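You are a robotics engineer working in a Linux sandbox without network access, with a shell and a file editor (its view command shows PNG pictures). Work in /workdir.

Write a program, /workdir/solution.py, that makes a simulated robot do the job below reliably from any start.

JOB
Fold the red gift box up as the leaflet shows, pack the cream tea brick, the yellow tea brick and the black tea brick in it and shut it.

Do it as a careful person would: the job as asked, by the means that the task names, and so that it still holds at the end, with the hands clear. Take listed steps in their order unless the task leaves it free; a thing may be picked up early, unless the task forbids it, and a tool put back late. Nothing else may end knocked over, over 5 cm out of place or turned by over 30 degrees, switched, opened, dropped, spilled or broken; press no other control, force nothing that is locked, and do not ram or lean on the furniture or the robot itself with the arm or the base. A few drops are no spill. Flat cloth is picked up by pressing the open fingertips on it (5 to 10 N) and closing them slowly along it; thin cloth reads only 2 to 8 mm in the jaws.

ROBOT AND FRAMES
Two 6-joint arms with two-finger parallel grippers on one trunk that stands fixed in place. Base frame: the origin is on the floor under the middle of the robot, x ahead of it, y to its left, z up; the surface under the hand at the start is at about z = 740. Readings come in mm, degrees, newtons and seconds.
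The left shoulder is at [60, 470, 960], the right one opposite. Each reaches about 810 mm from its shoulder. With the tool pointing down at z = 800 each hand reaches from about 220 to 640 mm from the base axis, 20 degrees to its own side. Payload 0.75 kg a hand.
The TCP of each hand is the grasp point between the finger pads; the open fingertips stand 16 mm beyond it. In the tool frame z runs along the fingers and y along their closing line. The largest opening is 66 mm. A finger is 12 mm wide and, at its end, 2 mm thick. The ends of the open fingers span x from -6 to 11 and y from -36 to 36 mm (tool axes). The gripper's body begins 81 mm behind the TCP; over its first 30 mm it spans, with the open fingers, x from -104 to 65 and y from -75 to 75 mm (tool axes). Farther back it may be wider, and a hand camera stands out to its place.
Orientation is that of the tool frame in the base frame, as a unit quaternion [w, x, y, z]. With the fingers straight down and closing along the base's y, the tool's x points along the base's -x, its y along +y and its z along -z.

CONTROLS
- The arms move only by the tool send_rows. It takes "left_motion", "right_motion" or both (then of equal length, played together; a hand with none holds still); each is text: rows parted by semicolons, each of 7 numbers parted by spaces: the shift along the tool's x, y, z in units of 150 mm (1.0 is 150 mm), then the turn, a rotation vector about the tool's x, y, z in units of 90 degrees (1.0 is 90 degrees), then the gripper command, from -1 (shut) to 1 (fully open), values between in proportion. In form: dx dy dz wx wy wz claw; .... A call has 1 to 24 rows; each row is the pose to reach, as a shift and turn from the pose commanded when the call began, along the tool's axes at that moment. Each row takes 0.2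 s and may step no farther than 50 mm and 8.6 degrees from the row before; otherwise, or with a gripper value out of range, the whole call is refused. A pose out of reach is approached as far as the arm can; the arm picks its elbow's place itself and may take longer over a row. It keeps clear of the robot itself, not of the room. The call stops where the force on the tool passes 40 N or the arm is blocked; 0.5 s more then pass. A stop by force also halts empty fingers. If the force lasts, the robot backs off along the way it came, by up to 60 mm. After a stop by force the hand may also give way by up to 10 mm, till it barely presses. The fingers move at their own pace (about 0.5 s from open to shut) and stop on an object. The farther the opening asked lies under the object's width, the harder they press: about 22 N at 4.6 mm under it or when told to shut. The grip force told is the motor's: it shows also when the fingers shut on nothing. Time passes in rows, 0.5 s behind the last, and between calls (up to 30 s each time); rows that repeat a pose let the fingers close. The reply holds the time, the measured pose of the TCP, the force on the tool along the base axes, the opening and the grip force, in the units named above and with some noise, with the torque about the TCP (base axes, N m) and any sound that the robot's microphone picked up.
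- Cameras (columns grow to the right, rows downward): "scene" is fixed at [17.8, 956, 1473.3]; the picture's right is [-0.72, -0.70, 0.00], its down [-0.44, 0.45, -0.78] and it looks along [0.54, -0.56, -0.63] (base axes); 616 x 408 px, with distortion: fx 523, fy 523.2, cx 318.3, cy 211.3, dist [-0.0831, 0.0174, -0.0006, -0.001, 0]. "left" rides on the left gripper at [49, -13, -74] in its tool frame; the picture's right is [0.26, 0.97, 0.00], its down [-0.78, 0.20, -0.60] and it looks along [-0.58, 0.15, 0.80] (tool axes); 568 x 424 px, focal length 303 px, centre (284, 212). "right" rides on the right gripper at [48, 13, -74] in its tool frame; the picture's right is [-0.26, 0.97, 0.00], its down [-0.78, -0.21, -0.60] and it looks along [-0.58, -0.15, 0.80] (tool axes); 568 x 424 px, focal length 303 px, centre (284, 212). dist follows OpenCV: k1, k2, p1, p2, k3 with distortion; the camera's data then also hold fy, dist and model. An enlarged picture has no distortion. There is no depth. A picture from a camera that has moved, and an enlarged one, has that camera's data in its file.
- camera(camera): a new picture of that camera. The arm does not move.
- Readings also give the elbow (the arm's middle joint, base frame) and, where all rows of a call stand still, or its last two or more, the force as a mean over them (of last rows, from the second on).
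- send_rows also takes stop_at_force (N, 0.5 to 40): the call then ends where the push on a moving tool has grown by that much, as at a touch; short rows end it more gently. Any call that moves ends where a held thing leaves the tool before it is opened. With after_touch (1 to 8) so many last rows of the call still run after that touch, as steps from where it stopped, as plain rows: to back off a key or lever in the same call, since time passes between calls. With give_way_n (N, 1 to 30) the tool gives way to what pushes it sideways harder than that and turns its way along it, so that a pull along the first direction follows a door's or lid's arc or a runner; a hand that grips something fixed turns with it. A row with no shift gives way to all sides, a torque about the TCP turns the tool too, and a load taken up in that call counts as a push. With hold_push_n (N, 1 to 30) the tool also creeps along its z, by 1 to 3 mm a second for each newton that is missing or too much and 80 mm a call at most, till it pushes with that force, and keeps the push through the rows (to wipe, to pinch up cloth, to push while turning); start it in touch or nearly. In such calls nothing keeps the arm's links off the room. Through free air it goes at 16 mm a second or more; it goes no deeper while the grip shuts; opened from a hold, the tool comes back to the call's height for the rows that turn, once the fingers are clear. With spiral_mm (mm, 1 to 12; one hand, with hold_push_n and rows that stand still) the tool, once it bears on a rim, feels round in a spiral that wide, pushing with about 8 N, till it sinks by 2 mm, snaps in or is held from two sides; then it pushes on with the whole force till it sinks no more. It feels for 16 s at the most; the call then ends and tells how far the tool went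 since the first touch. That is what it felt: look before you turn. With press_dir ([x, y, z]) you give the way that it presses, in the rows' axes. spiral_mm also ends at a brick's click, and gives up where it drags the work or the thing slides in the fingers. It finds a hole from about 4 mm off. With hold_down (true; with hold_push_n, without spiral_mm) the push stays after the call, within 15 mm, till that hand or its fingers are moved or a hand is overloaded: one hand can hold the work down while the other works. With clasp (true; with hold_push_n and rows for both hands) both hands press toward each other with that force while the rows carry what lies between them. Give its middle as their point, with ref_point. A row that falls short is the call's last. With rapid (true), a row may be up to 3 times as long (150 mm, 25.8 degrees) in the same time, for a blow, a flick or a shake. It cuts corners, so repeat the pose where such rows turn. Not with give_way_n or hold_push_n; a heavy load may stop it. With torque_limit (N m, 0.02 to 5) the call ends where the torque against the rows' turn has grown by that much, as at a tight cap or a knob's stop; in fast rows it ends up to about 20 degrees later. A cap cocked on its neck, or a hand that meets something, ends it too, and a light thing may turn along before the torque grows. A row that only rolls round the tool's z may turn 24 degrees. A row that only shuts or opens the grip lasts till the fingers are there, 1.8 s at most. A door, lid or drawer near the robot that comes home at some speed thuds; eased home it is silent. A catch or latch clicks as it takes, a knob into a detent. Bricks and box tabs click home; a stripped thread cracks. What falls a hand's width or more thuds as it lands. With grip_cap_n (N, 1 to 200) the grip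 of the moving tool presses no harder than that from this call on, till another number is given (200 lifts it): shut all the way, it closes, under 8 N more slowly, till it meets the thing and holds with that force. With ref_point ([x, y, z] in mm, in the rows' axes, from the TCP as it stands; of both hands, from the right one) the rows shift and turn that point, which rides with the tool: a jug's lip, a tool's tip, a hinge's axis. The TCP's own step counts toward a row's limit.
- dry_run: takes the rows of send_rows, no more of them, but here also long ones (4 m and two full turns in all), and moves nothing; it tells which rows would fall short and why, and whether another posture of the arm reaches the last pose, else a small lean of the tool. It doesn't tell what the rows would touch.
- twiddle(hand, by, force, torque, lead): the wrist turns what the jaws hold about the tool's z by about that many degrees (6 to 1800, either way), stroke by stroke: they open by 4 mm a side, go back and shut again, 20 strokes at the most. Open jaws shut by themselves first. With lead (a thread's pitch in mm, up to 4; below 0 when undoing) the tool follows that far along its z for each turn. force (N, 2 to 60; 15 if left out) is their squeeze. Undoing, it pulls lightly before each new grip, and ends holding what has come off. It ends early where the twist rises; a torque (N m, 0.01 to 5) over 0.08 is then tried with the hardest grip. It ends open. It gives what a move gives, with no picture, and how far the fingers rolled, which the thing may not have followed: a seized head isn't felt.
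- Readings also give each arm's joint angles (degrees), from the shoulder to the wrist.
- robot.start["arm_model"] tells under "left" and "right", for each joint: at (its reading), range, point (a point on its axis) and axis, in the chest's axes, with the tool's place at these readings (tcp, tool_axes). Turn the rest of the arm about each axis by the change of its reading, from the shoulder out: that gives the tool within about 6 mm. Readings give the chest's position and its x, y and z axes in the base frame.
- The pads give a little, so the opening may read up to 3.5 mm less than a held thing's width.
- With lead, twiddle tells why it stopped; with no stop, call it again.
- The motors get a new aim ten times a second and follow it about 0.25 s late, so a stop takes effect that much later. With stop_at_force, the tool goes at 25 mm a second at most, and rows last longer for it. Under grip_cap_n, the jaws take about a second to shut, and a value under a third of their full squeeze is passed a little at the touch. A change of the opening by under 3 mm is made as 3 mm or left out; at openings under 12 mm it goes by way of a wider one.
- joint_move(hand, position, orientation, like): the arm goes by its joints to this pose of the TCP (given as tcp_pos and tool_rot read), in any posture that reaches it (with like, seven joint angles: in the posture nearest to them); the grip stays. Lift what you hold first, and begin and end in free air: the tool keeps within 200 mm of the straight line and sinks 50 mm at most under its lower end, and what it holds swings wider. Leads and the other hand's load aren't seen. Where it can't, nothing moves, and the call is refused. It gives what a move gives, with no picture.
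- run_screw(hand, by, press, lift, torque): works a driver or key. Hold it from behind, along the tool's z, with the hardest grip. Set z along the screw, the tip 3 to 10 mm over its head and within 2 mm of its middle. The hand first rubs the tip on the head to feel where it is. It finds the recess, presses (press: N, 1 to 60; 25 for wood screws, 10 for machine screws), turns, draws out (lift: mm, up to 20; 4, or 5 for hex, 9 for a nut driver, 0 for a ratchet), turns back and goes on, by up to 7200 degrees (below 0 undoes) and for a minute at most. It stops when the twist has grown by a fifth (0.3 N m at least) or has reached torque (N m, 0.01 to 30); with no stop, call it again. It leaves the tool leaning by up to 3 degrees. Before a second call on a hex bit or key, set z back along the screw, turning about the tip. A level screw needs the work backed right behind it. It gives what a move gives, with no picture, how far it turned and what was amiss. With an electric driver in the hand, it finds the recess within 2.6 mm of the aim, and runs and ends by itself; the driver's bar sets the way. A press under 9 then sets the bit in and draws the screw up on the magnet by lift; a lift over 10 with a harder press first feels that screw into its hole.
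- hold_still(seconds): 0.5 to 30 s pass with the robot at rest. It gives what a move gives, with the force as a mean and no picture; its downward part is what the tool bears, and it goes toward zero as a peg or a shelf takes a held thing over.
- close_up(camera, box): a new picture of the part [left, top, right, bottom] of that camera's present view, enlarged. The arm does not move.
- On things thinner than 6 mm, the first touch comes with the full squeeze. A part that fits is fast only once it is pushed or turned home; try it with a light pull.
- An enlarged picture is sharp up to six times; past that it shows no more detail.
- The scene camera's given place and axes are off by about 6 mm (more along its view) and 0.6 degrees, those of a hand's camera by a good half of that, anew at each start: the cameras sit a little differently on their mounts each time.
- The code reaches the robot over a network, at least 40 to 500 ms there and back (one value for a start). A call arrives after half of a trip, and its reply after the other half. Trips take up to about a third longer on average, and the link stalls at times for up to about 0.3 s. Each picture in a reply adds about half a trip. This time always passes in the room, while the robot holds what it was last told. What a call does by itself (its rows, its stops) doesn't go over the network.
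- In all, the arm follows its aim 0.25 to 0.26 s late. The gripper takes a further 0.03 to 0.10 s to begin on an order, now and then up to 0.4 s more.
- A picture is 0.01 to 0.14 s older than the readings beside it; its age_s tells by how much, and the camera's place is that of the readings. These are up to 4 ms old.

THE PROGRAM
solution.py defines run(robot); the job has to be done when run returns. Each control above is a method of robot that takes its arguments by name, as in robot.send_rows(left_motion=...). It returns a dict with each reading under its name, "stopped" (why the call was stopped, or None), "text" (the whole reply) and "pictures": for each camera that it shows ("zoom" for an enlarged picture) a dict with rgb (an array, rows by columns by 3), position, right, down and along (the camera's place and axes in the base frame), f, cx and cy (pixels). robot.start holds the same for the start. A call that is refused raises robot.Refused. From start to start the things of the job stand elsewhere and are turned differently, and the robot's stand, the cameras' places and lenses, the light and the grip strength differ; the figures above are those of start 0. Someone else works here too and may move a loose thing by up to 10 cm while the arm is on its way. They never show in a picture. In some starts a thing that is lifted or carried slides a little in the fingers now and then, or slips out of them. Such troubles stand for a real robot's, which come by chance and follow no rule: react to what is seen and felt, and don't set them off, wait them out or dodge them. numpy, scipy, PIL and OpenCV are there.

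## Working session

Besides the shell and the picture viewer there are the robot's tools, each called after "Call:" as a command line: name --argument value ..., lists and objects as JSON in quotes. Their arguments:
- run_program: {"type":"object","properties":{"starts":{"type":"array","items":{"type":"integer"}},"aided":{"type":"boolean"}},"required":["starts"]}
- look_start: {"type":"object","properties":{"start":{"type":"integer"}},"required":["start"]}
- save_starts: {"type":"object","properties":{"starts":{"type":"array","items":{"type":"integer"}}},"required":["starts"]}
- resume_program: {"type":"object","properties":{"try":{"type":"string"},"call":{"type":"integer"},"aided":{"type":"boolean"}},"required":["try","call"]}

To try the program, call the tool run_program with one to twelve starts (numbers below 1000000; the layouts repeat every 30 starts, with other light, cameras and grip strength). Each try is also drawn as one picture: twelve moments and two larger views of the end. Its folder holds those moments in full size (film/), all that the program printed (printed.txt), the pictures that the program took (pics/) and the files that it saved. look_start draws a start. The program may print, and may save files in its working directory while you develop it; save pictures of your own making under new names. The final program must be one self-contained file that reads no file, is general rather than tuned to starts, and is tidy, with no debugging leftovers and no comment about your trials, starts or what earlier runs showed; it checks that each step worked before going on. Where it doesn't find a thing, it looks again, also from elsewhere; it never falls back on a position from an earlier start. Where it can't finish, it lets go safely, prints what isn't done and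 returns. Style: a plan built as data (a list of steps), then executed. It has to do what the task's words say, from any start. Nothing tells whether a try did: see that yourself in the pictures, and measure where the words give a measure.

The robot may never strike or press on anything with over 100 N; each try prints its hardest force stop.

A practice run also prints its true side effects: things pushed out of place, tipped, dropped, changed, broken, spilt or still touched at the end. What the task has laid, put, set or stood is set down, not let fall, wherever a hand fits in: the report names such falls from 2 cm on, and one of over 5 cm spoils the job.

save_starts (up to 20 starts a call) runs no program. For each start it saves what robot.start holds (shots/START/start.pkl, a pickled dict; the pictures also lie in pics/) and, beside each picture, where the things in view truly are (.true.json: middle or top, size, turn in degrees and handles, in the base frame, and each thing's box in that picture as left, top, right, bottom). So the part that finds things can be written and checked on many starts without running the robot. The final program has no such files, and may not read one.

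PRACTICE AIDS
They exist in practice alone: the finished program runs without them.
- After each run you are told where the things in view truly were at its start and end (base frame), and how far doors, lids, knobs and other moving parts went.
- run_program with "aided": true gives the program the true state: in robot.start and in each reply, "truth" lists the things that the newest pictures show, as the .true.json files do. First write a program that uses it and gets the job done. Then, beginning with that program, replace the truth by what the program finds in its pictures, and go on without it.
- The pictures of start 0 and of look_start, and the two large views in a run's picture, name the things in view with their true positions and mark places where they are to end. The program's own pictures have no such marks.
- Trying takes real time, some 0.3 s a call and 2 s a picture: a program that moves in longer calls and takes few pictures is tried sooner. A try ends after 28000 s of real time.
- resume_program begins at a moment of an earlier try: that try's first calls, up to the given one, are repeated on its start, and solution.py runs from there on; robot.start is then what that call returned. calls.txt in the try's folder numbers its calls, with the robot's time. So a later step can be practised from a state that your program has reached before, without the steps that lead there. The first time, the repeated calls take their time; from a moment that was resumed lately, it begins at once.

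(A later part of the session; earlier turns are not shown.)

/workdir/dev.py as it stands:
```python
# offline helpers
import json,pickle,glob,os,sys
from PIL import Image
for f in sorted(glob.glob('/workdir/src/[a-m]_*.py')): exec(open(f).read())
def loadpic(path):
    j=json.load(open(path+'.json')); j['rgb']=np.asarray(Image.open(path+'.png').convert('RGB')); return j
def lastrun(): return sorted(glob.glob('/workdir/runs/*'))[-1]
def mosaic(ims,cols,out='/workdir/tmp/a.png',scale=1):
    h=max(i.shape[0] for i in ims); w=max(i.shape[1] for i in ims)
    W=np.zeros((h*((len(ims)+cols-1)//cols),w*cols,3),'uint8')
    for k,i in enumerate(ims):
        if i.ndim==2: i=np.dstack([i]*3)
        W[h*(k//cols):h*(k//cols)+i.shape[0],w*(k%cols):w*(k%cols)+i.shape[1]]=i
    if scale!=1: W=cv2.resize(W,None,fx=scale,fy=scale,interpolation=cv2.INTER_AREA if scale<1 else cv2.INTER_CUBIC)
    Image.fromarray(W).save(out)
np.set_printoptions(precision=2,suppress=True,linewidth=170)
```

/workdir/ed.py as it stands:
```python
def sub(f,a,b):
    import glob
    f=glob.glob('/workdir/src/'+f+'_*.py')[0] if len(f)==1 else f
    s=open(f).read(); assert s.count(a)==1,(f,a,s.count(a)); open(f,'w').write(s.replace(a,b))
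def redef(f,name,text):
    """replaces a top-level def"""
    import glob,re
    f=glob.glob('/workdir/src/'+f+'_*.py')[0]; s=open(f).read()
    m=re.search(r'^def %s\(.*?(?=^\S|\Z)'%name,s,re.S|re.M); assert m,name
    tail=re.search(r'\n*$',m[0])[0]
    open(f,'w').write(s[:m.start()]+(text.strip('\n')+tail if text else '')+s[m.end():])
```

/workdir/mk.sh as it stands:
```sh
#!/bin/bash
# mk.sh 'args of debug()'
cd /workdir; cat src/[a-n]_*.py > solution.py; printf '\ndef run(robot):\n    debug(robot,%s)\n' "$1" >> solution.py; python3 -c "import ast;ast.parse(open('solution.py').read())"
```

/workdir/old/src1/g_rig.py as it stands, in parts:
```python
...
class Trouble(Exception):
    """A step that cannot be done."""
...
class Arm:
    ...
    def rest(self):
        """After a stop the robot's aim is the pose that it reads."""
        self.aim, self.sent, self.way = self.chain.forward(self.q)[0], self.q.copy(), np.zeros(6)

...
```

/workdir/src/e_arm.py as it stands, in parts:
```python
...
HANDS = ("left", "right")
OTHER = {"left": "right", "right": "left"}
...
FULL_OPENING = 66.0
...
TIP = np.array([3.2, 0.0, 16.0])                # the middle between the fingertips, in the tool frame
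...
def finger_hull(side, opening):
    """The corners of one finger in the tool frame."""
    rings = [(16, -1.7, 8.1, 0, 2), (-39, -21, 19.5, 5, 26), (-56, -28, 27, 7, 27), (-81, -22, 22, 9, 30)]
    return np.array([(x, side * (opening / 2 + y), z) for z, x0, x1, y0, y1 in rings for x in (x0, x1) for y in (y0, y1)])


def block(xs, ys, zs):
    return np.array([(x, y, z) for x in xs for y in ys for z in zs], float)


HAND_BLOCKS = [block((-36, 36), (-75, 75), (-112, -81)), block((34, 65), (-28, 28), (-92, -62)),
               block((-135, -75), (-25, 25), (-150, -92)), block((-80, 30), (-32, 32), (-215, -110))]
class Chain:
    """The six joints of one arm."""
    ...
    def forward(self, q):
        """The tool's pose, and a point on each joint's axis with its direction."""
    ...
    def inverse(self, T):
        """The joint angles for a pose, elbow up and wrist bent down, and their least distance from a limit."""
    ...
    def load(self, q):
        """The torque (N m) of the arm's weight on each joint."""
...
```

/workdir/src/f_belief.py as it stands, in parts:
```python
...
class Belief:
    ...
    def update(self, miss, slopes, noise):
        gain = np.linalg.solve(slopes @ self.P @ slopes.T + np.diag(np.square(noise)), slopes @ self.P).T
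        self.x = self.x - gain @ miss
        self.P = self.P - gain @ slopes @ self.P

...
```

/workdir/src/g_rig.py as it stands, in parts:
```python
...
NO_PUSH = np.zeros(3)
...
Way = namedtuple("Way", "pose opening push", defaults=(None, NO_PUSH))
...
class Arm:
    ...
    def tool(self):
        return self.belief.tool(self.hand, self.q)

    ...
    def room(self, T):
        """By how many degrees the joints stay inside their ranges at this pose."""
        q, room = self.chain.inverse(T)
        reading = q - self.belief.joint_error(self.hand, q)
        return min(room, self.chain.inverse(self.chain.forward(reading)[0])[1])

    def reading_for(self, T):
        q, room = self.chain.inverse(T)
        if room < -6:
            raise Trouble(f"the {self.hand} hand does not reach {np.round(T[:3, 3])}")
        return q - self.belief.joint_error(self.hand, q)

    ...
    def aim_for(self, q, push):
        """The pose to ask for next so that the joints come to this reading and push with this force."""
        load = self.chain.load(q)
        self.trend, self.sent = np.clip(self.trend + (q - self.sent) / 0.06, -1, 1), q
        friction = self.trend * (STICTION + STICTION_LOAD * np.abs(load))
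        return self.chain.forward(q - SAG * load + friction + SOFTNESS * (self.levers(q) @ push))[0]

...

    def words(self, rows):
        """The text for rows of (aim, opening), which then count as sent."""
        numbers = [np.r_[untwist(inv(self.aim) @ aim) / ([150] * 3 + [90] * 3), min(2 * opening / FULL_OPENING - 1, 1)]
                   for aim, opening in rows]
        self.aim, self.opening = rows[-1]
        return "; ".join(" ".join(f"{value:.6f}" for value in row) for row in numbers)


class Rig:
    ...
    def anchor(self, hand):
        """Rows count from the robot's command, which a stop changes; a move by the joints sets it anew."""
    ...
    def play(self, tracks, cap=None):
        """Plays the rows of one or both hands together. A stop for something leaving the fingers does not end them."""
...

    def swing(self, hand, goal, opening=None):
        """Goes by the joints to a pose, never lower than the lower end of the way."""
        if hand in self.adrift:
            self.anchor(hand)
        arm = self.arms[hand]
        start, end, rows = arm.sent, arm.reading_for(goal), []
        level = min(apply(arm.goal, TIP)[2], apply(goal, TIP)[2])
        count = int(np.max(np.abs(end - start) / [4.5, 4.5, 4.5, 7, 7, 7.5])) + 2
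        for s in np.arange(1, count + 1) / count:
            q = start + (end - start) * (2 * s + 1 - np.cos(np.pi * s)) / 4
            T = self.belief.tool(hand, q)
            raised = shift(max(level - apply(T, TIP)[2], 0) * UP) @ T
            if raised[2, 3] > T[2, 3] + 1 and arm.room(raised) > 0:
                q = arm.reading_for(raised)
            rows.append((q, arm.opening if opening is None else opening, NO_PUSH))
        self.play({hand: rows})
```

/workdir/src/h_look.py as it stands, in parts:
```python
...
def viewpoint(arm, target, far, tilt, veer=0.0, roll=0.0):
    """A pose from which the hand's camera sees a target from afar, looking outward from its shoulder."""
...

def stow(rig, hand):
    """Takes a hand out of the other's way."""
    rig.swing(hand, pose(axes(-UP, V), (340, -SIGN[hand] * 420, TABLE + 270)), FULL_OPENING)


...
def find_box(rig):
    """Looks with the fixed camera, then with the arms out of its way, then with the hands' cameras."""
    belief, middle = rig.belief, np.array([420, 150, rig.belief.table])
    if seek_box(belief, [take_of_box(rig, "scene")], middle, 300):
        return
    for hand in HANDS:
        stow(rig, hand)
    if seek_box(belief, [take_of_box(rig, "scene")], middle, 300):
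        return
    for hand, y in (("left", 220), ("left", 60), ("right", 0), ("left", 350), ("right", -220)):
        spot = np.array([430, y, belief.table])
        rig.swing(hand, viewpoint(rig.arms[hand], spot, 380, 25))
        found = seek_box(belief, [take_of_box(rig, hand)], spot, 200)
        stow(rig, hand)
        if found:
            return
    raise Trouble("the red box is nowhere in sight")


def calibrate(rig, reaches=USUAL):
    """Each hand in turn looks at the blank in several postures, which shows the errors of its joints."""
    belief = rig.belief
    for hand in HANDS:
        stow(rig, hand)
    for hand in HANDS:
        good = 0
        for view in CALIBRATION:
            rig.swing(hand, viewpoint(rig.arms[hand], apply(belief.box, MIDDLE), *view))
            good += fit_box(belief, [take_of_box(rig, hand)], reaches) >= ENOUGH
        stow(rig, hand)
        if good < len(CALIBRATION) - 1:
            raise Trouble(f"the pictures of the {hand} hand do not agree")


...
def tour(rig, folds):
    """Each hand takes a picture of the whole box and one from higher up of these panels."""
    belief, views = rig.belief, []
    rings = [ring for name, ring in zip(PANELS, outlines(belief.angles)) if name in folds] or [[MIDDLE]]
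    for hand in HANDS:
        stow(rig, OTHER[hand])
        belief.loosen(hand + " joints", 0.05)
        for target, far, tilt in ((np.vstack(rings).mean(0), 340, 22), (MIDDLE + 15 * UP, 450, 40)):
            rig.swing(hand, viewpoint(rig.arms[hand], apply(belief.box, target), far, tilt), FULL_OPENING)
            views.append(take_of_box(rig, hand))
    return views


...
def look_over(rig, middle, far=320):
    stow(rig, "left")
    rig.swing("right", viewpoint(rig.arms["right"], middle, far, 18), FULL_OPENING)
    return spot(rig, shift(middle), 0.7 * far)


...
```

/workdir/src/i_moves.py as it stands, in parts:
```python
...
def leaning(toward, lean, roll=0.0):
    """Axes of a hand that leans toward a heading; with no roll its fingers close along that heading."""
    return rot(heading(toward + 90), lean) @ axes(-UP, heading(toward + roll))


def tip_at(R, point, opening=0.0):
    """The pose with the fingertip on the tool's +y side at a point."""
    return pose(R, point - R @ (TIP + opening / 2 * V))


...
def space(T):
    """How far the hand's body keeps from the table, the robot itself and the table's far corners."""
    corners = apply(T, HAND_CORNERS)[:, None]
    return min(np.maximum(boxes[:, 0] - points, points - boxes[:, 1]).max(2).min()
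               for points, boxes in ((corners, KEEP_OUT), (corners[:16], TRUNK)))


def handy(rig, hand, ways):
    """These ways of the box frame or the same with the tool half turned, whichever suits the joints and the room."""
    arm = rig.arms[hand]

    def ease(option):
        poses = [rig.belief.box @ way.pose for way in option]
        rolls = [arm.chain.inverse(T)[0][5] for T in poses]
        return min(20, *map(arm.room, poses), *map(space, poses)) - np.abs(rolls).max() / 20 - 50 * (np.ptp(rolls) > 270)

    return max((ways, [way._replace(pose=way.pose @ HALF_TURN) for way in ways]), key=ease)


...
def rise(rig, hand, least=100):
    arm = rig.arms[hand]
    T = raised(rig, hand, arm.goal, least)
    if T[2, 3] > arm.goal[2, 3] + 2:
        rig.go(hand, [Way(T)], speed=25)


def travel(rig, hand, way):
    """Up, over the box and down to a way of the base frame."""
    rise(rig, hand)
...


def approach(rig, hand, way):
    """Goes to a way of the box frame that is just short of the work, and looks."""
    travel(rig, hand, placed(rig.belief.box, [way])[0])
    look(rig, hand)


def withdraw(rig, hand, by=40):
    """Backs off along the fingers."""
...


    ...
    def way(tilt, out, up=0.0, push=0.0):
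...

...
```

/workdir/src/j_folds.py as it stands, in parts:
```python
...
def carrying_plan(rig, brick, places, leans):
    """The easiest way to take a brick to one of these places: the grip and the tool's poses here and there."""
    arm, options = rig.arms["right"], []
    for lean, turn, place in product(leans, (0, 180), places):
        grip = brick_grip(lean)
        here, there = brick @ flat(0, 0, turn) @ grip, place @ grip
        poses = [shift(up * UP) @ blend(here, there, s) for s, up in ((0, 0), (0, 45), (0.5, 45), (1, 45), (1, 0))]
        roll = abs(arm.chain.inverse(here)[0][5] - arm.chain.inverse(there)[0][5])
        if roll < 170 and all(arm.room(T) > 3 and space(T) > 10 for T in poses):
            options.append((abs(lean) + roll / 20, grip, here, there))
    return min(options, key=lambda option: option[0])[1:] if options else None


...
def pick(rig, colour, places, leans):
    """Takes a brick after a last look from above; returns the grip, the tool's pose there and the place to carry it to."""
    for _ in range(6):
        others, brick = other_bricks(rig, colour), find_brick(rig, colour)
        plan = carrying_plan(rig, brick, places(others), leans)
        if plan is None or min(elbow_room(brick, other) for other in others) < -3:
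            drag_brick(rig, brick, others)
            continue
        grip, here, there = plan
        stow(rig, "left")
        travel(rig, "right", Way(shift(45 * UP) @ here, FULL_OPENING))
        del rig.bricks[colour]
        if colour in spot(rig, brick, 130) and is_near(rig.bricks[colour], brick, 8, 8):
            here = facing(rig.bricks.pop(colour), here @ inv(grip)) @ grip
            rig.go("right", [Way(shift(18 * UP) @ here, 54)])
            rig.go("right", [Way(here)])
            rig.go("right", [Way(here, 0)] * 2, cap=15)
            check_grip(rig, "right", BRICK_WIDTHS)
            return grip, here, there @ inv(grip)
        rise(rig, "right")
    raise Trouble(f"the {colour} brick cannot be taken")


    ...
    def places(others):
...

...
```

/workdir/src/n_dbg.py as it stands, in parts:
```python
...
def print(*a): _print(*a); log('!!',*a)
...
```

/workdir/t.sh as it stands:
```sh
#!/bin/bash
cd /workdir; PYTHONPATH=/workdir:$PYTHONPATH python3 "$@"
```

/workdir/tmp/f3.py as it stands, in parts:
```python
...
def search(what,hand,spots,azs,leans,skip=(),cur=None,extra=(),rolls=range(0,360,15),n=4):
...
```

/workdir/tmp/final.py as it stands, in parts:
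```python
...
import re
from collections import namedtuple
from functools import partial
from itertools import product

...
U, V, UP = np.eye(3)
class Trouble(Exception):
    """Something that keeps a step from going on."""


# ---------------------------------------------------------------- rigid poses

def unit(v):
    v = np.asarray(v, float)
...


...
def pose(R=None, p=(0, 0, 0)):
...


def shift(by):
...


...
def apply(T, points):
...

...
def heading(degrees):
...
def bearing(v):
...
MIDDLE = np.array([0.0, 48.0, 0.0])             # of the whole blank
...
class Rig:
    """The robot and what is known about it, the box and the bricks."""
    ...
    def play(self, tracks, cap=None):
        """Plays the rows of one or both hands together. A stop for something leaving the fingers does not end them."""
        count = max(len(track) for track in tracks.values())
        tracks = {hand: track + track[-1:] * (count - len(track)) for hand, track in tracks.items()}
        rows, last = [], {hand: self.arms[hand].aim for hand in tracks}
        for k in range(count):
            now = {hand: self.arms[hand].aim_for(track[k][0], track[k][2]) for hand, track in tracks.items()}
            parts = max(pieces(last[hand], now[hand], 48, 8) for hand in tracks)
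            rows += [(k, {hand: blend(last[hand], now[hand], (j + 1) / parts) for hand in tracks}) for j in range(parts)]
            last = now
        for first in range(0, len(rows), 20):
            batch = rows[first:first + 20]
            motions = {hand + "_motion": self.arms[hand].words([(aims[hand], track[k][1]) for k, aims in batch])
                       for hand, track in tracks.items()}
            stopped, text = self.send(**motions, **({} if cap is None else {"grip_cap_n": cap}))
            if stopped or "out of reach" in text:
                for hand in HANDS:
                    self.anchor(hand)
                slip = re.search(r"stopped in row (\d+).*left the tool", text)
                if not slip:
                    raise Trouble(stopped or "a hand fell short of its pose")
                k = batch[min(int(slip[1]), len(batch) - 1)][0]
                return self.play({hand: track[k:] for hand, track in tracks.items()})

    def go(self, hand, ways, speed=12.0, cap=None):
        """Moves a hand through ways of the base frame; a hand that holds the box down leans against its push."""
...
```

```bash
cd /workdir; cat > tmp/pr3.py <<'E'
from dev import *
out,cd=pickle.load(open('runs/108_start27/probe.pkl','rb'))
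D=[]
for h,T,g,t in out:
    body="robot's body" in t
    if body or 'every' in t:
        ch=Chain.__new__(Chain); ch.__dict__.update(cd[h]); q=ch.inverse(T)[0]; _,pts,_=ch.forward(q)
        m=re.search(r'short by ([\d.]+) mm',t)
        D.append((h,T,g,body,pts,float(m[1]) if m else 0))
def dense(corners,n=4):
    s=np.linspace(0,1,n); a,b=corners.min(0),corners.max(0)
    return block(*[a[i]+s*(b[i]-a[i]) for i in range(3)])
def finger_pts(op):
    P=[]
    for side in (1,-1):
        H=finger_hull(side,op).reshape(4,4,3)
        for k in range(3):
            for s in np.linspace(0,1,5): P.append(H[k]*(1-s)+H[k+1]*s)
    return np.vstack(P)
def dbox(P,lo,hi):
    d=np.maximum(np.array(lo)-P,P-np.array(hi)); return (np.linalg.norm(np.maximum(d,0),axis=1)+np.minimum(d.max(1),0)).min()
def dcol(P,top=1000):
    r=np.hypot(P[:,0]-60,np.abs(P[:,1])-470); return np.hypot(r,np.maximum(P[:,2]-top,0)).min()
F=[]
for h,T,g,body,pts,sh in D:
    parts=[apply(T,finger_pts(66 if g>0 else 0))]+[apply(T,dense(b)) for b in HAND_BLOCKS]+[pts[3]+np.linspace(0,1,8)[:,None]*(pts[2]-pts[3])]
    F.append([[dbox(P,(-900,-900,0),(180,900,840)) for P in parts],[dcol(P) for P in parts]])
F=np.array(F); y=np.array([d[3] for d in D])
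np.set_printoptions(precision=0)
print('ok min',F[~y].min(0)); print('ok 2%',np.percentile(F[~y],2,axis=0))
lim=F[~y].min(0)
un=[k for k in np.where(y)[0] if (F[k]>=lim).all()]
print(len(un),'unexplained of',y.sum())
for k in un: print(D[k][0],apply(D[k][1],TIP),D[k][2],'short',D[k][5],F[k][0],F[k][1],'wr',D[k][4][3])
pickle.dump((D,F,y),open('tmp/probe_f.pkl','wb'))
E
./t.sh tmp/pr3.py; awk '/== 3 /,0' runs/106_start27/trace.txt | head -12
```

```text
ok min [[ -9. -15. -16. -23.  -4.  58.]
 [ 79.  25.  62.  31.  48.  73.]]
ok 2% [[ -3.  -6.  -7. -10.  13.  88.]
 [122. 100. 126. 106.  97. 141.]]
58 unexplained of 207
left [255. 167. 758.] -1.0 short 6.0 [ 22.  -4.  10.  59.  36. 132.] [303. 255. 341. 238. 242. 252.] wr [212. 191. 968.]
right [ 228. -429.  742.] -1.0 short 61.0 [ 13.  -9.  -5.  63.  29. 126.] [140. 107. 115. 229. 138. 169.] wr [ 231. -395.  955.]
left [232. 443. 900.] -1.0 short 8.0 [ 75.  89. 118.  92. 120. 233.] [ 98.  43.  97. 109.  65.  93.] wr [ 119.  504. 1073.]
left [154. 371. 840.] 1.0 short 22.0 [ -2.  59.  39. 130.  89. 188.] [ 87.  82. 139. 124. 120. 183.] wr [ 269.  447. 1006.]
left [192. 215. 758.] -1.0 short 17.0 [ -8.  10. -11.  93.  39. 135.] [276. 239. 280. 306. 288. 263.] wr [229. 172. 966.]
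left [210.  88. 780.] -1.0 short 16.0 [  0.  38.  16.  89.  66. 160.] [375. 348. 339. 468. 366. 275.] wr [217.  95. 995.]
left [217.  47. 780.] -1.0 short 30.0 [  4.  25.  10.  51.  59. 155.] [417. 400. 462. 317. 368. 279.] wr [194.  32. 994.]
right [204. -83. 780.] -1.0 short 17.0 [  7.  -3.   3. 102.  38. 129.] [409. 416. 413. 476. 429. 292.] wr [254.  45. 947.]
left [224. 182. 758.] -1.0 short 6.0 [ 10.  15.  -4.  99.  44. 142.] [300. 275. 265. 396. 296. 260.] wr [228. 177. 974.]
right [ 270. -305.  742.] -1.0 short 8.0 [ 38. -12.  59.  -7.   6.  97.] [190. 143. 227. 114. 115. 176.] wr [ 235. -421.  920.]
right [ 218. -300.  780.] -1.0 short 36.0 [  8.   9.  33. -12.   2. 123.] [228. 212. 218. 316. 257. 263.] wr [ 227. -173.  954.]
left [196. 388. 780.] -1.0 short 33.0 [  0.  37.  26.  47.  61. 160.] [135.  93. 151. 151. 141. 164.] wr [239. 418. 989.]
right [212.  55. 758.] -1.0 short 16.0 [ 18.  26.   2.  84.  51. 150.] [428. 400. 466. 382. 412. 287.] wr [273.   1. 958.]
right [210.  94. 758.] 1.0 short 9.0 [ -8.  13.  -5. 102.  43. 137.] [343. 325. 349. 437. 364. 296.] wr [210.  91. 974.]
right [ 177. -138.  780.] 1.0 short 17.0 [ -9.  27.  18. 101.  63. 155.] [305. 295. 326. 391. 343. 276.] wr [ 235. -106.  985.]
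right [219. 100. 758.] -1.0 short 29.0 [ 19. -13.  13.  54.  32. 101.] [399. 445. 411. 409. 395. 286.] wr [255. -50. 909.]
right [ 209. -318.  758.] -1.0 short 68.0 [  3.   4.   2.  18.  24. 132.] [162. 113. 196. 142. 137. 167.] wr [ 220. -372.  966.]
right [ 229. -236.  742.] -1.0 short 43.0 [ 20.  -8.  16.  45.  26. 125.] [264. 235. 313. 205. 235. 260.] wr [ 235. -187.  952.]
left [232. 115. 758.] -1.0 short 28.0 [  4.   0. -15.  72.  28. 123.] [373. 337. 409. 337. 356. 280.] wr [203.  47. 961.]
right [ 216. -160.  742.] -1.0 short 3.0 [ 26.  18. -10. 133.  35. 109.] [343. 347. 358. 435. 397. 288.] wr [267. -30. 906.]
left [250. 275. 742.] -1.0 short 7.0 [ 31.  -7.  43.  33.  40. 129.] [221. 171. 201. 275. 194. 207.] wr [239. 314. 954.]
left [231. 428. 758.] -1.0 short 11.0 [ 18.  20.  45.  19.  43. 147.] [139.  99. 182. 120. 117. 164.] wr [244. 448. 972.]
left [207. -64. 840.] -1.0 short 5.0 [ 15.  58.  47. 112.  99. 199.] [395. 366. 448. 311. 352. 281.] wr [ 130.  -31. 1039.]
right [ 219. -214.  758.] -1.0 short 19.0 [ 18.   4.  -2.  94.  23. 105.] [232. 194. 191. 289. 183. 213.] wr [ 263. -366.  904.]
right [ 187. -403.  840.] 1.0 short 11.0 [ 11.  93.  85.  81. 110. 213.] [ 93.  84. 156. 129. 129. 175.] wr [ 256. -449. 1039.]
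right [ 244. -221.  758.] 1.0 short 18.0 [ -7. -12.  18.  50.  33. 118.] [210. 181. 263. 189. 170. 199.] wr [ 229. -323.  948.]
left [259. 106. 758.] -1.0 short 13.0 [ 30. -11.  26.  46.  31. 100.] [327. 276. 356. 236. 220. 243.] wr [225. 233. 929.]
right [ 213. -219.  742.] -1.0 short 35.0 [  6.   4. -14.  84.  33. 131.] [269. 259. 232. 372. 269. 249.] wr [ 240. -220.  956.]
right [ 215. -449.  780.] 1.0 short 14.0 [ -7.  30.   0. 102.  58. 152.] [115. 115. 150. 196. 166. 201.] wr [ 262. -354.  968.]
left [237. 341. 758.] 1.0 short 4.0 [ -8.  -4.  14.  55.  43. 136.] [137. 121. 183. 174. 154. 168.] wr [236. 407. 963.]
right [ 167. -267.  840.] -1.0 short 22.0 [ -2.  34.  60.  86.  83. 178.] [159. 104. 144. 209. 119. 144.] wr [ 200. -387. 1017.]
left [205. 252. 758.] -1.0 short 34.0 [ -7.  -6.  -4.  64.  33. 128.] [209. 159. 218. 210. 184. 192.] wr [219. 321. 962.]
right [ 218. -203.  758.] -1.0 short 44.0 [  9.  15.  10.  27.  43. 139.] [277. 248. 244. 370. 272. 251.] wr [ 218. -197.  974.]
right [ 195. -389.  780.] -1.0 short 16.0 [ 11.  40.   6. 113.  65. 158.] [155. 147. 172. 234. 199. 234.] wr [ 288. -304.  955.]
right [ 233. -222.  742.] -1.0 short 33.0 [ 22.  -1.  23.  31.  34. 129.] [261. 229. 313. 187. 218. 244.] wr [ 233. -225.  958.]
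left [184. 358. 758.] -1.0 short 27.0 [ -3.  22.  -1.  87.  50. 144.] [161. 128. 166. 214. 179. 212.] wr [265. 334. 957.]
left [205. 105. 780.] 1.0 short 8.0 [ -7.  44.  53.  48.  65. 165.] [343. 332. 370. 414. 380. 277.] wr [248.  80. 990.]
left [193. 252. 758.] -1.0 short 25.0 [  0.  24.  48.  28.  45. 148.] [228. 222. 289. 130. 186. 235.] wr [269. 277. 959.]
left [175. 112. 742.] -1.0 short 58.0 [ -8.  -6.  -6.  43.  30. 125.] [329. 286. 370. 269. 293. 274.] wr [268. 168. 928.]
right [171. -45. 840.] -1.0 short 5.0 [ -1.  55.  57. 121. 100. 196.] [370. 316. 347. 407. 316. 265.] wr [ 188. -134. 1036.]
left [283. 399. 780.] -1.0 short 12.0 [ 27. -15.  26.  32.  23. 103.] [176. 134. 146. 254. 163. 189.] wr [181. 301. 943.]
right [ 244. -403.  742.] -1.0 short 17.0 [ 23.   3. -14. 116.  27. 117.] [157. 137. 112. 238. 123. 152.] wr [ 222. -459.  949.]
left [200. 368. 840.] 1.0 short 5.0 [ -5.  19.  50.  96.  70. 154.] [106.  95.  98. 215. 128. 173.] wr [248. 526. 978.]
left [234. 353. 758.] -1.0 short 8.0 [ 16.  13.  -7.  86.  43. 142.] [177. 162. 137. 273. 165. 178.] wr [229. 359. 974.]
left [224. 165. 758.] -1.0 short 22.0 [  9.  13.  -7.  66.  41. 139.] [317. 279. 357. 274. 292. 272.] wr [227. 133. 971.]
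right [ 207. -278.  758.] -1.0 short 14.0 [ 11.  25.   6.  97.  54. 151.] [228. 224. 191. 334. 235. 234.] wr [ 264. -274.  966.]
left [179. 219. 758.] -1.0 short 29.0 [ -5.  20.  11.  98.  56. 155.] [257. 220. 266. 276. 270. 261.] wr [308. 257. 926.]
right [ 198. -142.  742.] 1.0 short 8.0 [ -4.  18. -12. 107.  41. 134.] [304. 290. 273. 407. 302. 265.] wr [ 285. -219.  923.]
right [ 185. -402.  758.] -1.0 short 111.0 [  2.  22.  10.  23.  42. 145.] [136. 105. 131. 213. 155. 200.] wr [ 268. -374.  955.]
left [184. 402. 780.] -1.0 short 34.0 [  0.  41.  51.  26.  51. 162.] [139. 139. 176. 190. 191. 230.] wr [298. 336. 951.]
left [226. 138. 742.] 1.0 short 13.0 [ 20.  24.  87. -21.  -3. 115.] [280. 254. 340. 195. 208. 248.] wr [267. 261. 914.]
right [222. -52. 758.] -1.0 short 5.0 [  2.  11.  62.  18.  39. 136.] [412. 365. 423. 414. 404. 279.] wr [207. -55. 973.]
left [225. 334. 780.] -1.0 short 17.0 [  9.  28.  23.  37.  58. 157.] [166. 127. 212. 105. 112. 167.] wr [206. 347. 994.]
right [ 151. -260.  840.] 1.0 short 8.0 [ -9.  71.  63. 112. 107. 204.] [187. 182. 246. 223. 224. 242.] wr [ 220. -215. 1040.]
right [ 238. -184.  758.] -1.0 short 13.0 [ 25.  13.  20.  48.  47. 144.] [303. 279. 267. 399. 296. 259.] wr [ 232. -182.  974.]
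right [ 193. -306.  758.] -1.0 short 78.0 [ -2.  22.  34.  37.  53. 148.] [194. 154. 194. 237. 204. 220.] wr [ 264. -309.  962.]
left [243. 176. 758.] -1.0 short 17.0 [ 11.  -5.  -1.  52.  35. 130.] [289. 241. 325. 229. 229. 245.] wr [203. 202. 968.]
right [ 228. -419.  758.] -1.0 short 21.0 [ 17.  16.  58.  38.  51. 150.] [148. 131. 205.  74. 109. 183.] wr [ 253. -393.  971.]
== 3 lay the third brick aside
77 135s send<swing<stow r[-510 -363 252] lag[2 -1 2] w65.9 F[0 0 -6 0] | 
78 140s send<swing<travel l[-81 89 177] lag[-175 -15 -77] w0.0 F[0 11 -2 24] | 
79 143s send<swing<travel l[-256 75 99] lag[0 -1 1] w0.0 F[6 11 2 24] | 
80 145s send<travel<draw_near l[-257 74 29] lag[1 0 1] w0.0 F[-1 -2 4 24] | 
81 146s send<draw_near<drag_brick l[-256 76 24] lag[ 1 -122 -6] w0.0 F[-1 -4 4 24] | 
82 146s anchor<draw_near<drag_brick l[-256 76 23] lag[0 0 0] w0.0 F[-1 -2 -2 24] | 
83 147s anchor<draw_near<drag_brick r[-509 -364 255] lag[0 0 -0] w65.9 F[3 -2 2 0] | 
84 148s send<loosen<let_go r[-509 -364 255] lag[0 0 0] w65.9 F[2 -1 0 0] | 
85 150s send<withdraw<back_off l[-261 64 90] lag[0 0 3] w0.0 F[1 2 -8 24] | 
86 151s send<rise<let_go l[-259 65 189] lag[-1 0 1] w0.0 F[0 0 -7 24] | 
87 156s send<swing<stow l[-10 127 242] lag[89 111 12] w65.9 F[ 2 -11 1 0] | 
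```

```bash
cd /workdir; cat ed.py; cat > tmp/e1.py <<'E'
from ed import *
sub('a','from collections import namedtuple\n','from collections import namedtuple\nfrom copy import copy\n')
sub('g','''    def words(self, rows):''','''    def arc(self, goal, opening=None):
        """Rows that go by the joints to a pose, never lower than the lower end of the way."""
        start, end, rows = self.sent, self.reading_for(goal), []
        level = min(apply(self.goal, TIP)[2], apply(goal, TIP)[2])
        count = int(np.max(np.abs(end - start) / [4.5, 4.5, 4.5, 7, 7, 7.5])) + 2
        for s in np.arange(1, count + 1) / count:
            q = start + (end - start) * (2 * s + 1 - np.cos(np.pi * s)) / 4
            T = self.belief.tool(self.hand, q)
            raised = shift(max(level - apply(T, TIP)[2], 0) * UP) @ T
            if raised[2, 3] > T[2, 3] + 1 and self.room(raised) > 0:
                q = self.reading_for(raised)
            rows.append((q, self.opening if opening is None else opening, NO_PUSH))
        return rows

    def words(self, rows):''')
s=open('src/g_rig.py').read()
s=s[:s.index('    def swing(self')]+'''    def swing(self, hand, goal, opening=None):
        if hand in self.adrift:
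            self.anchor(hand)
        self.play({hand: self.arms[hand].arc(goal, opening)})

    def allows(self, hand, ways):
        """Asks whether the robot, which keeps clear of itself, would swing to the first of these ways and follow the rest."""
        arm = copy(self.arms[hand])
        rows = arm.arc(ways[0].pose, ways[0].opening)
        rows = rows[::-(len(rows) // 14 + 1)][::-1] + [(arm.reading_for(way.pose), *way[1:]) for way in ways[1:]]
        motion = arm.words([(arm.aim_for(q, push), opening) for q, opening, push in rows])
        try:
            return "fall short" not in self.robot.dry_run(**{hand + "_motion": motion})["text"]
        except self.robot.Refused:
            return False
'''
open('src/g_rig.py','w').write(s)
sub('h','''def stow(rig, hand):''','''def face(rig, hand, target, *view):
    """Turns a hand's camera on a target, or on a point beyond it if the robot itself is in the way."""
    arm = rig.arms[hand]
    for beyond in (0, 50, 100, 150):
        T = viewpoint(arm, target + beyond * heading(bearing(target - arm.chain.shoulder)), *view)
        if rig.allows(hand, [Way(T, FULL_OPENING)]):
            return rig.swing(hand, T, FULL_OPENING)
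    raise Trouble(f"the robot is in the way of a look at {np.round(target)}")


def stow(rig, hand):''')
sub('h','rig.swing(hand, viewpoint(rig.arms[hand], spot, 380, 25))','face(rig, hand, spot, 380, 25)')
sub('h','rig.swing(hand, viewpoint(rig.arms[hand], apply(belief.box, MIDDLE), *view))','face(rig, hand, apply(belief.box, MIDDLE), *view)')
sub('h','rig.swing(hand, viewpoint(rig.arms[hand], apply(belief.box, target), far, tilt), FULL_OPENING)','face(rig, hand, apply(belief.box, target), far, tilt)')
sub('h','rig.swing("right", viewpoint(rig.arms["right"], middle, far, 18), FULL_OPENING)','face(rig, "right", middle, far, 18)')
E
./t.sh tmp/e1.py; grep -n "viewpoint" src/*.py
```

```text
def sub(f,a,b):
    import glob
    f=glob.glob('/workdir/src/'+f+'_*.py')[0] if len(f)==1 else f
    s=open(f).read(); assert s.count(a)==1,(f,a,s.count(a)); open(f,'w').write(s.replace(a,b))
def redef(f,name,text):
    """replaces a top-level def"""
    import glob,re
    f=glob.glob('/workdir/src/'+f+'_*.py')[0]; s=open(f).read()
    m=re.search(r'^def %s\(.*?(?=^\S|\Z)'%name,s,re.S|re.M); assert m,name
    tail=re.search(r'\n*$',m[0])[0]
    open(f,'w').write(s[:m.start()]+(text.strip('\n')+tail if text else '')+s[m.end():])
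src/h_look.py:13:def viewpoint(arm, target, far, tilt, veer=0.0, roll=0.0):
src/h_look.py:31:        T = viewpoint(arm, target + beyond * heading(bearing(target - arm.chain.shoulder)), *view)
```

```bash
cd /workdir; cat > tmp/e2.py <<'E'
from ed import *
sub('a','''    """Something that keeps a step from going on."""
''','''    """Something that keeps a step from going on."""


class Shortfall(Trouble):
    """The robot did not take a hand all the way that was asked."""
''')
sub('g','''raise Trouble(stopped or "a hand fell short of its pose")''','''raise Trouble(stopped) if stopped else Shortfall("a hand fell short of its pose")''')
sub('g','''        if hand in self.adrift:
            self.anchor(hand)
        self.play({hand: self.arms[hand].arc(goal, opening)})
''','''        """Goes by the joints to a pose; if the robot had to make way for itself, once more from where it got to."""
        if hand in self.adrift:
            self.anchor(hand)
        try:
            self.play({hand: self.arms[hand].arc(goal, opening)})
        except Shortfall:
            self.play({hand: self.arms[hand].arc(goal, opening)})
''')
redef('i','draw_near','''
def drags(arm, point, by):
    """Ways for closed fingertips to press on a point and drag it along, the easiest first."""
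    options = []
    for toward, lean, roll in product(range(0, 360, 30), range(4, 53, 8), range(0, 360, 45)):
        T = tip_at(leaning(toward, lean, roll), point)
        poses = [shift(step) @ T for step in (20 * UP, 0 * UP, by)]
        room, clear = min(arm.chain.inverse(T)[1] for T in poses), min(map(space, poses))
        if room > 0 and clear > 5:
            ease = min(6, *map(arm.room, poses)) + min(clear, 40) / 8 - lean / 20 - abs(arm.chain.inverse(T)[0][5]) / 180
            options.append((ease, T))
    return [[Way(shift(12 * UP) @ T, 0), Way(T, 0, -8 * UP), Way(T, 0, -15 * UP), Way(shift(by) @ T, 0, -15 * UP + 6 * unit(by))]
            for _, T in sorted(options, key=lambda option: -option[0])]


def draw_near(rig, point, by):
    """Drags a thing that no grip reaches by a point of its top."""
    for hand in sorted(HANDS, key=lambda name: np.linalg.norm(point - rig.arms[name].chain.shoulder)):
        stow(rig, OTHER[hand])
        rise(rig, hand)
        for ways in drags(rig.arms[hand], point, by)[:40]:
            if rig.allows(hand, [Way(raised(rig, hand, ways[0].pose), 0)] + ways):
                travel(rig, hand, ways[0])
                rig.go(hand, ways[1:])
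                withdraw(rig, hand)
                return rise(rig, hand)
    raise Trouble(f"no hand reaches {np.round(point)}")
''')
E
./t.sh tmp/e2.py; cat > tmp/dr.py <<'E'
from dev import *
import time
start=pickle.load(open('/workdir/shots/27/start.pkl','rb'))
class R: pass
r=R(); r.start=start; rig=Rig(r)
for p,by in (((213,66,758),(100,-60,0)),((227,-18,758),(100,-60,0)),((200,0,758),(100,-60,0)),((617,0,758),(-100,-60,0)),((660,-100,758),(-100,-60,0)),((200,-300,758),(100,60,0))):
  for h in HANDS:
    t=time.time(); d=drags(rig.arms[h],np.array(p,float),np.array(by,float))
    print(p,h,len(d),'%.1fs'%(time.time()-t),[(w[1].pose[:3,2].round(2).tolist(),round(space(w[1].pose)),round(rig.arms[h].room(w[1].pose))) for w in d[:3]])
E
./t.sh tmp/dr.py
```

```text
(213, 66, 758) left 36 0.2s [([-0.47, 0.0, -0.88], 44, 28), ([-0.34, 0.0, -0.94], 29, 31), ([-0.6, -0.35, -0.72], 32, 28)]
(213, 66, 758) right 39 0.2s [([-0.34, 0.0, -0.94], 29, 8), ([-0.6, 0.35, -0.72], 32, 12), ([-0.51, 0.29, -0.81], 32, 15)]
(227, -18, 758) left 18 0.2s [([-0.0, -0.21, -0.98], 8, 31), ([-0.35, -0.6, -0.72], 20, 9), ([-0.29, -0.51, -0.81], 16, 25)]
(227, -18, 758) right 104 0.3s [([-0.34, 0.0, -0.94], 43, 24), ([-0.59, 0.0, -0.81], 46, 15), ([-0.59, 0.0, -0.81], 38, 14)]
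(200, 0, 758) left 12 0.2s [([-0.51, -0.29, -0.81], 30, 11), ([-0.41, -0.23, -0.88], 15, 20), ([-0.51, -0.29, -0.81], 9, 26)]
(200, 0, 758) right 45 0.2s [([-0.59, 0.0, -0.81], 45, 15), ([-0.69, 0.0, -0.72], 36, 9), ([-0.47, 0.0, -0.88], 31, 19)]
(617, 0, 758) left 17 0.2s [([0.68, -0.39, -0.62], 19, 5), ([0.68, -0.39, -0.62], 17, 5), ([0.68, -0.39, -0.62], 16, 5)]
(617, 0, 758) right 14 0.2s [([0.68, 0.39, -0.62], 19, 5), ([0.68, 0.39, -0.62], 17, 5), ([0.68, 0.39, -0.62], 16, 5)]
(660, -100, 758) left 0 0.2s []
(660, -100, 758) right 4 0.2s [([0.79, -0.0, -0.62], 13, 3), ([0.69, -0.0, -0.72], 12, 1), ([0.69, -0.0, -0.72], 13, 1)]
(200, -300, 758) left 0 0.2s []
(200, -300, 758) right 64 0.2s [([-0.59, 0.0, -0.81], 45, 11), ([-0.69, 0.0, -0.72], 36, 38), ([-0.69, 0.0, -0.72], 36, 39)]
```

```bash
cd /workdir; cat > tmp/e3.py <<'E'
from ed import *
sub('i','''    options = []
    for toward, lean, roll in product(range(0, 360, 30), range(4, 53, 8), range(0, 360, 45)):
        T = tip_at(leaning(toward, lean, roll), point)
        poses = [shift(step) @ T for step in (20 * UP, 0 * UP, by)]
        room, clear = min(arm.chain.inverse(T)[1] for T in poses), min(map(space, poses))
        if room > 0 and clear > 5:
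            ease = min(6, *map(arm.room, poses)) + min(clear, 40) / 8 - lean / 20 - abs(arm.chain.inverse(T)[0][5]) / 180
            options.append((ease, T))
    return [[Way(shift(12 * UP) @ T, 0), Way(T, 0, -8 * UP), Way(T, 0, -15 * UP), Way(shift(by) @ T, 0, -15 * UP + 6 * unit(by))]
            for _, T in sorted(options, key=lambda option: -option[0])]
''','''    options = []
    for veer, lean, roll in product(range(0, 360, 30), range(4, 61, 7), range(0, 360, 45)):
        T = tip_at(leaning(bearing(arm.chain.shoulder - point) + veer, lean, roll), point)
        poses = [shift(step) @ T for step in (20 * UP, 0 * UP, by)]
        room, clear = min(map(arm.room, poses)), min(map(space, poses))
        if room > 0 and clear > 5:
            ways = [Way(shift(12 * UP) @ T, 0), Way(T, 0, -8 * UP), Way(T, 0, -15 * UP),
                    Way(shift(by) @ T, 0, -15 * UP + 6 * unit(by))]
            options.append((lean / 20 + abs(arm.chain.inverse(T)[0][5]) / 180 - min(room, 6) - min(clear, 40) / 8, ways))
    return easiest_first(options)
''')
sub('i','''def handy(rig''','''def easiest_first(options):
    """The second parts of pairs whose first part is their effort."""
    return [option for _, option in sorted(options, key=lambda pair: pair[0])]


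def can_travel(rig, hand, ways):
    return rig.allows(hand, [ways[0]._replace(pose=raised(rig, hand, ways[0].pose))] + ways)


def handy(rig''')
sub('i','''rig.allows(hand, [Way(raised(rig, hand, ways[0].pose), 0)] + ways)''','can_travel(rig, hand, ways)')
sub('j','''            options.append((abs(lean) + roll / 20, grip, here, there))
    return min(options, key=lambda option: option[0])[1:] if options else None
''','''            options.append((abs(lean) + roll / 20, (grip, here, there)))
    for grip, here, there in easiest_first(options):
        if can_travel(rig, "right", [Way(shift(up * UP) @ here, FULL_OPENING) for up in (45, 0)]):
            return grip, here, there
    return None
''')
sub('j','''        plan = carrying_plan(rig, brick, places(others), leans)
''','''        stow(rig, "left")
        plan = carrying_plan(rig, brick, places(others), leans)
''')
sub('j','''        grip, here, there = plan
        stow(rig, "left")
''','''        grip, here, there = plan
''')
s=open('src/i_moves.py').read()
a=s.index('def can_travel'); b=s.index('def handy')
blk=s[a:b]; s=s[:a]+s[b:]
s=s.replace('def approach(',blk+'def approach(')
open('src/i_moves.py','w').write(s)
E
./t.sh tmp/e3.py; ./t.sh tmp/dr.py; ./mk.sh 'stop=5,tries=3'
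```

```text
(213, 66, 758) left 51 0.7s [([-0.59, -0.22, -0.78], 35, 28), ([-0.59, -0.22, -0.78], 29, 27), ([-0.59, -0.22, -0.78], 29, 28)]
(213, 66, 758) right 44 0.7s [([-0.51, 0.15, -0.85], 30, 9), ([-0.51, 0.15, -0.85], 29, 10), ([-0.44, 0.45, -0.78], 31, 21)]
(227, -18, 758) left 32 0.6s [([-0.35, -0.4, -0.85], 34, 27), ([-0.28, -0.32, -0.91], 28, 28), ([-0.2, -0.23, -0.95], 22, 28)]
(227, -18, 758) right 120 0.6s [([-0.42, -0.07, -0.91], 40, 19), ([-0.59, 0.22, -0.78], 43, 21), ([-0.52, -0.09, -0.85], 39, 14)]
(200, 0, 758) left 7 0.6s [([-0.43, -0.46, -0.78], 17, 12), ([-0.36, -0.38, -0.85], 11, 23), ([-0.29, -0.31, -0.91], 5, 32)]
(200, 0, 758) right 46 0.6s [([-0.69, 0.21, -0.69], 31, 16), ([-0.61, -0.15, -0.78], 32, 8), ([-0.6, 0.18, -0.78], 28, 20)]
(617, 0, 758) left 7 0.6s [([0.55, -0.46, -0.69], 31, 4), ([0.55, -0.46, -0.69], 31, 4), ([0.55, -0.46, -0.69], 28, 4)]
(617, 0, 758) right 0 0.6s []
(660, -100, 758) left 0 0.6s []
(660, -100, 758) right 3 0.6s [([0.8, 0.02, -0.6], 11, 4), ([0.72, 0.02, -0.69], 12, 3), ([0.72, 0.02, -0.69], 10, 3)]
(200, -300, 758) left 0 0.7s []
(200, -300, 758) right 70 0.7s [([-0.62, 0.1, -0.78], 38, 12), ([-0.71, 0.12, -0.69], 31, 38), ([-0.59, -0.22, -0.78], 31, 40)]
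```

Call:
run_program --starts '[27,28]' --aided true

```text
start 27: the program ran to its end; ended at 328 s after 216 calls; force stops 0; side effects: brick bench stock was pushed out of place; picture: runs/109_start27/film.png
truly, at the start (base frame, mm): red gift box middle [448.0, 191.0, 741.0], turned 44.0 degrees; tea brick middle [213.0, 66.0, 749.0], turned -14.0 degrees; red gift box inside top [447.0, 192.0, 743.0], turned 44.0 degrees; tea brick middle [271.0, -179.0, 749.0], turned 65.0 degrees; tea brick middle [442.0, -110.0, 749.0], turned -59.0 degrees; red gift box back wall middle [390.0, 251.0, 741.0], turned to -0.0 degrees (shut 90.0, open 0.0); red gift box lid middle [335.0, 308.0, 741.0], turned to -0.0 degrees (shut 90.0, open 0.0); red gift box right back ear middle [479.0, 337.0, 741.0], turned to 0.0 degrees (shut 90.0, open 0.0); red gift box right lid wing middle [415.0, 389.0, 741.0], turned to 0.0 degrees (shut 90.0, open 0.0); red gift box lid flap middle [283.0, 362.0, 741.0], turned to 0.0 degrees (shut 90.0, open 0.0); red gift box left lid wing middle [251.0, 231.0, 741.0], turned to 0.0 degrees (shut 90.0, open 0.0); red gift box left back ear middle [301.0, 165.0, 741.0], turned to 0.0 degrees (shut 90.0, open 0.0); red gift box right side middle [538.0, 277.0, 741.0], turned to 0.0 degrees (shut 90.0, open 0.0); red gift box left front ear middle [419.0, 42.0, 741.0], turned to -0.0 degrees (shut 90.0, open 0.0); red gift box left side middle [359.0, 104.0, 741.0], turned to 0.0 degrees (shut 90.0, open 0.0); red gift box front wall middle [506.0, 130.0, 741.0], turned to -0.0 degrees (shut 90.0, open 0.0)
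truly, at the end (base frame, mm): red gift box middle [383.0, -5.0, 742.0], turned -88.0 degrees; tea brick middle [414.0, -280.0, 749.0], turned -1.0 degrees; red gift box inside top [385.0, -5.0, 743.0], turned -88.0 degrees; tea brick middle [492.0, -280.0, 749.0], turned -1.0 degrees; tea brick middle [335.0, -277.0, 749.0], turned 0.0 degrees; lid core middle [255.0, -530.0, 758.0], turned -84.0 degrees; lid core middle [255.0, -610.0, 758.0], turned -88.0 degrees; red gift box right front ear middle [301.0, -132.0, 742.0], turned to 0.4 degrees (shut 90.0, open 0.0); red gift box right side middle [388.0, -129.0, 742.0], turned to 0.1 degrees (shut 90.0, open 0.0); red gift box left side middle [378.0, 119.0, 742.0], turned to 0.1 degrees (shut 90.0, open 0.0); red gift box left front ear middle [292.0, 116.0, 742.0], turned to 0.0 degrees (shut 90.0, open 0.0); leaflet middle [673.0, 593.0, 873.0], turned -85.0 degrees; work glove middle [649.0, -522.0, 749.0], turned -40.0 degrees; red gift box left back ear middle [462.0, 122.0, 742.0], turned to -0.1 degrees (shut 90.0, open 0.0); red gift box right back ear middle [471.0, -126.0, 742.0], turned to 0.1 degrees (shut 90.0, open 0.0)
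truly, parts that move: red gift box back wall turns from 90 (shut) to 0 (open) degrees: -0 at the start, -0.2 to -0 on the way, -0.1 at the end; red gift box lid turns from 90 (shut) to 0 (open) degrees: -0 at the start, -0 to 0.1 on the way, 0.1 at the end; red gift box right back ear turns from 90 (shut) to 0 (open) degrees: 0 at the start, 0 to 0.1 on the way, 0.1 at the end; red gift box right lid wing turns from 90 (shut) to 0 (open) degrees: 0 at the start, 0 to 0 on the way, -0 at the end; red gift box lid flap turns from 90 (shut) to 0 (open) degrees: 0 at the start, 0 to 0.1 on the way, 0.1 at the end; red gift box left lid wing turns from 90 (shut) to 0 (open) degrees: 0 at the start, 0 to 0.2 on the way, 0.2 at the end; red gift box left back ear turns from 90 (shut) to 0 (open) degrees: 0 at the start, -2.1 to 0.3 on the way, -0.1 at the end; red gift box right side turns from 90 (shut) to 0 (open) degrees: 0 at the start, 0 to 0.1 on the way, 0.1 at the end

start 28: the program ran to its end; ended at 327 s after 197 calls; force stops 0; side effects: none; picture: runs/109_start28/film.png
truly, at the start (base frame, mm): red gift box middle [270.0, 237.0, 741.0], turned 33.0 degrees; tea brick middle [400.0, -55.0, 749.0], turned -90.0 degrees; red gift box inside top [269.0, 238.0, 743.0], turned 33.0 degrees; tea brick middle [227.0, -18.0, 749.0], turned -88.0 degrees; tea brick middle [318.0, -238.0, 749.0], turned 137.0 degrees; red gift box inner wall middle [344.0, 123.0, 741.0], turned to -0.0 degrees (shut 90.0, open 0.0); red gift box left front ear middle [213.0, 97.0, 741.0], turned to -0.0 degrees (shut 90.0, open 0.0); red gift box wall top middle [330.0, 144.0, 741.0], turned to -0.0 degrees (shut 90.0, open 0.0); red gift box front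 wall middle [316.0, 166.0, 741.0], turned to -0.0 degrees (shut 90.0, open 0.0); red gift box right front ear middle [422.0, 231.0, 741.0], turned to -0.0 degrees (shut 90.0, open 0.0); red gift box right side middle [375.0, 304.0, 741.0], turned to 0.0 degrees (shut 90.0, open 0.0); red gift box right back ear middle [329.0, 374.0, 741.0], turned to 0.0 degrees (shut 90.0, open 0.0); red gift box back wall middle [225.0, 308.0, 741.0], turned to -0.0 degrees (shut 90.0, open 0.0); red gift box left side middle [166.0, 170.0, 741.0], turned to 0.0 degrees (shut 90.0, open 0.0); red gift box right lid wing middle [276.0, 438.0, 741.0], turned to 0.0 degrees (shut 90.0, open 0.0); red gift box lid middle [182.0, 374.0, 741.0], turned to -0.0 degrees (shut 90.0, open 0.0)
truly, at the end (base frame, mm): red gift box middle [372.0, 4.0, 742.0], turned -90.0 degrees; tea brick middle [496.0, -274.0, 749.0], turned 180.0 degrees; red gift box inside top [374.0, 4.0, 743.0], turned -90.0 degrees; tea brick middle [419.0, -274.0, 749.0], turned 180.0 degrees; tea brick middle [338.0, -272.0, 749.0], turned 180.0 degrees; leaflet middle [606.0, 491.0, 873.0], turned -88.0 degrees; lid core middle [255.0, -630.0, 758.0], turned -84.0 degrees; red gift box left side middle [373.0, 129.0, 742.0], turned to -0.1 degrees (shut 90.0, open 0.0); lid core middle [255.0, -710.0, 758.0], turned -88.0 degrees; red gift box left front ear middle [286.0, 129.0, 742.0], turned to 0.2 degrees (shut 90.0, open 0.0); red gift box right side middle [372.0, -120.0, 742.0], turned to -0.2 degrees (shut 90.0, open 0.0); red gift box right front ear middle [285.0, -119.0, 742.0], turned to 0.1 degrees (shut 90.0, open 0.0); red gift box left back ear middle [456.0, 128.0, 742.0], turned to 0.1 degrees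 (shut 90.0, open 0.0); red gift box right back ear middle [456.0, -120.0, 742.0], turned to -0.0 degrees (shut 90.0, open 0.0); samples carton middle [705.0, -260.0, 815.0], turned -87.0 degrees
truly, parts that move: red gift box inner wall turns from 90 (shut) to 0 (open) degrees: -0 at the start, -0 to -0 on the way, -0 at the end; red gift box left front ear turns from 90 (shut) to 0 (open) degrees: -0 at the start, -0 to 0.2 on the way, 0.2 at the end; red gift box wall top turns from 90 (shut) to 0 (open) degrees: -0 at the start, -0 to -0 on the way, 0 at the end; red gift box front wall turns from 90 (shut) to 0 (open) degrees: -0 at the start, -0 to -0 on the way, -0 at the end; red gift box right front ear turns from 90 (shut) to 0 (open) degrees: -0 at the start, -0 to 0.1 on the way, 0.1 at the end; red gift box right side turns from 90 (shut) to 0 (open) degrees: 0 at the start, -1.8 to 0 on the way, -0.2 at the end; red gift box right back ear turns from 90 (shut) to 0 (open) degrees: 0 at the start, -0.4 to 0.1 on the way, -0 at the end; red gift box back wall turns from 90 (shut) to 0 (open) degrees: -0 at the start, -0.4 to -0 on the way, -0.1 at the end
```

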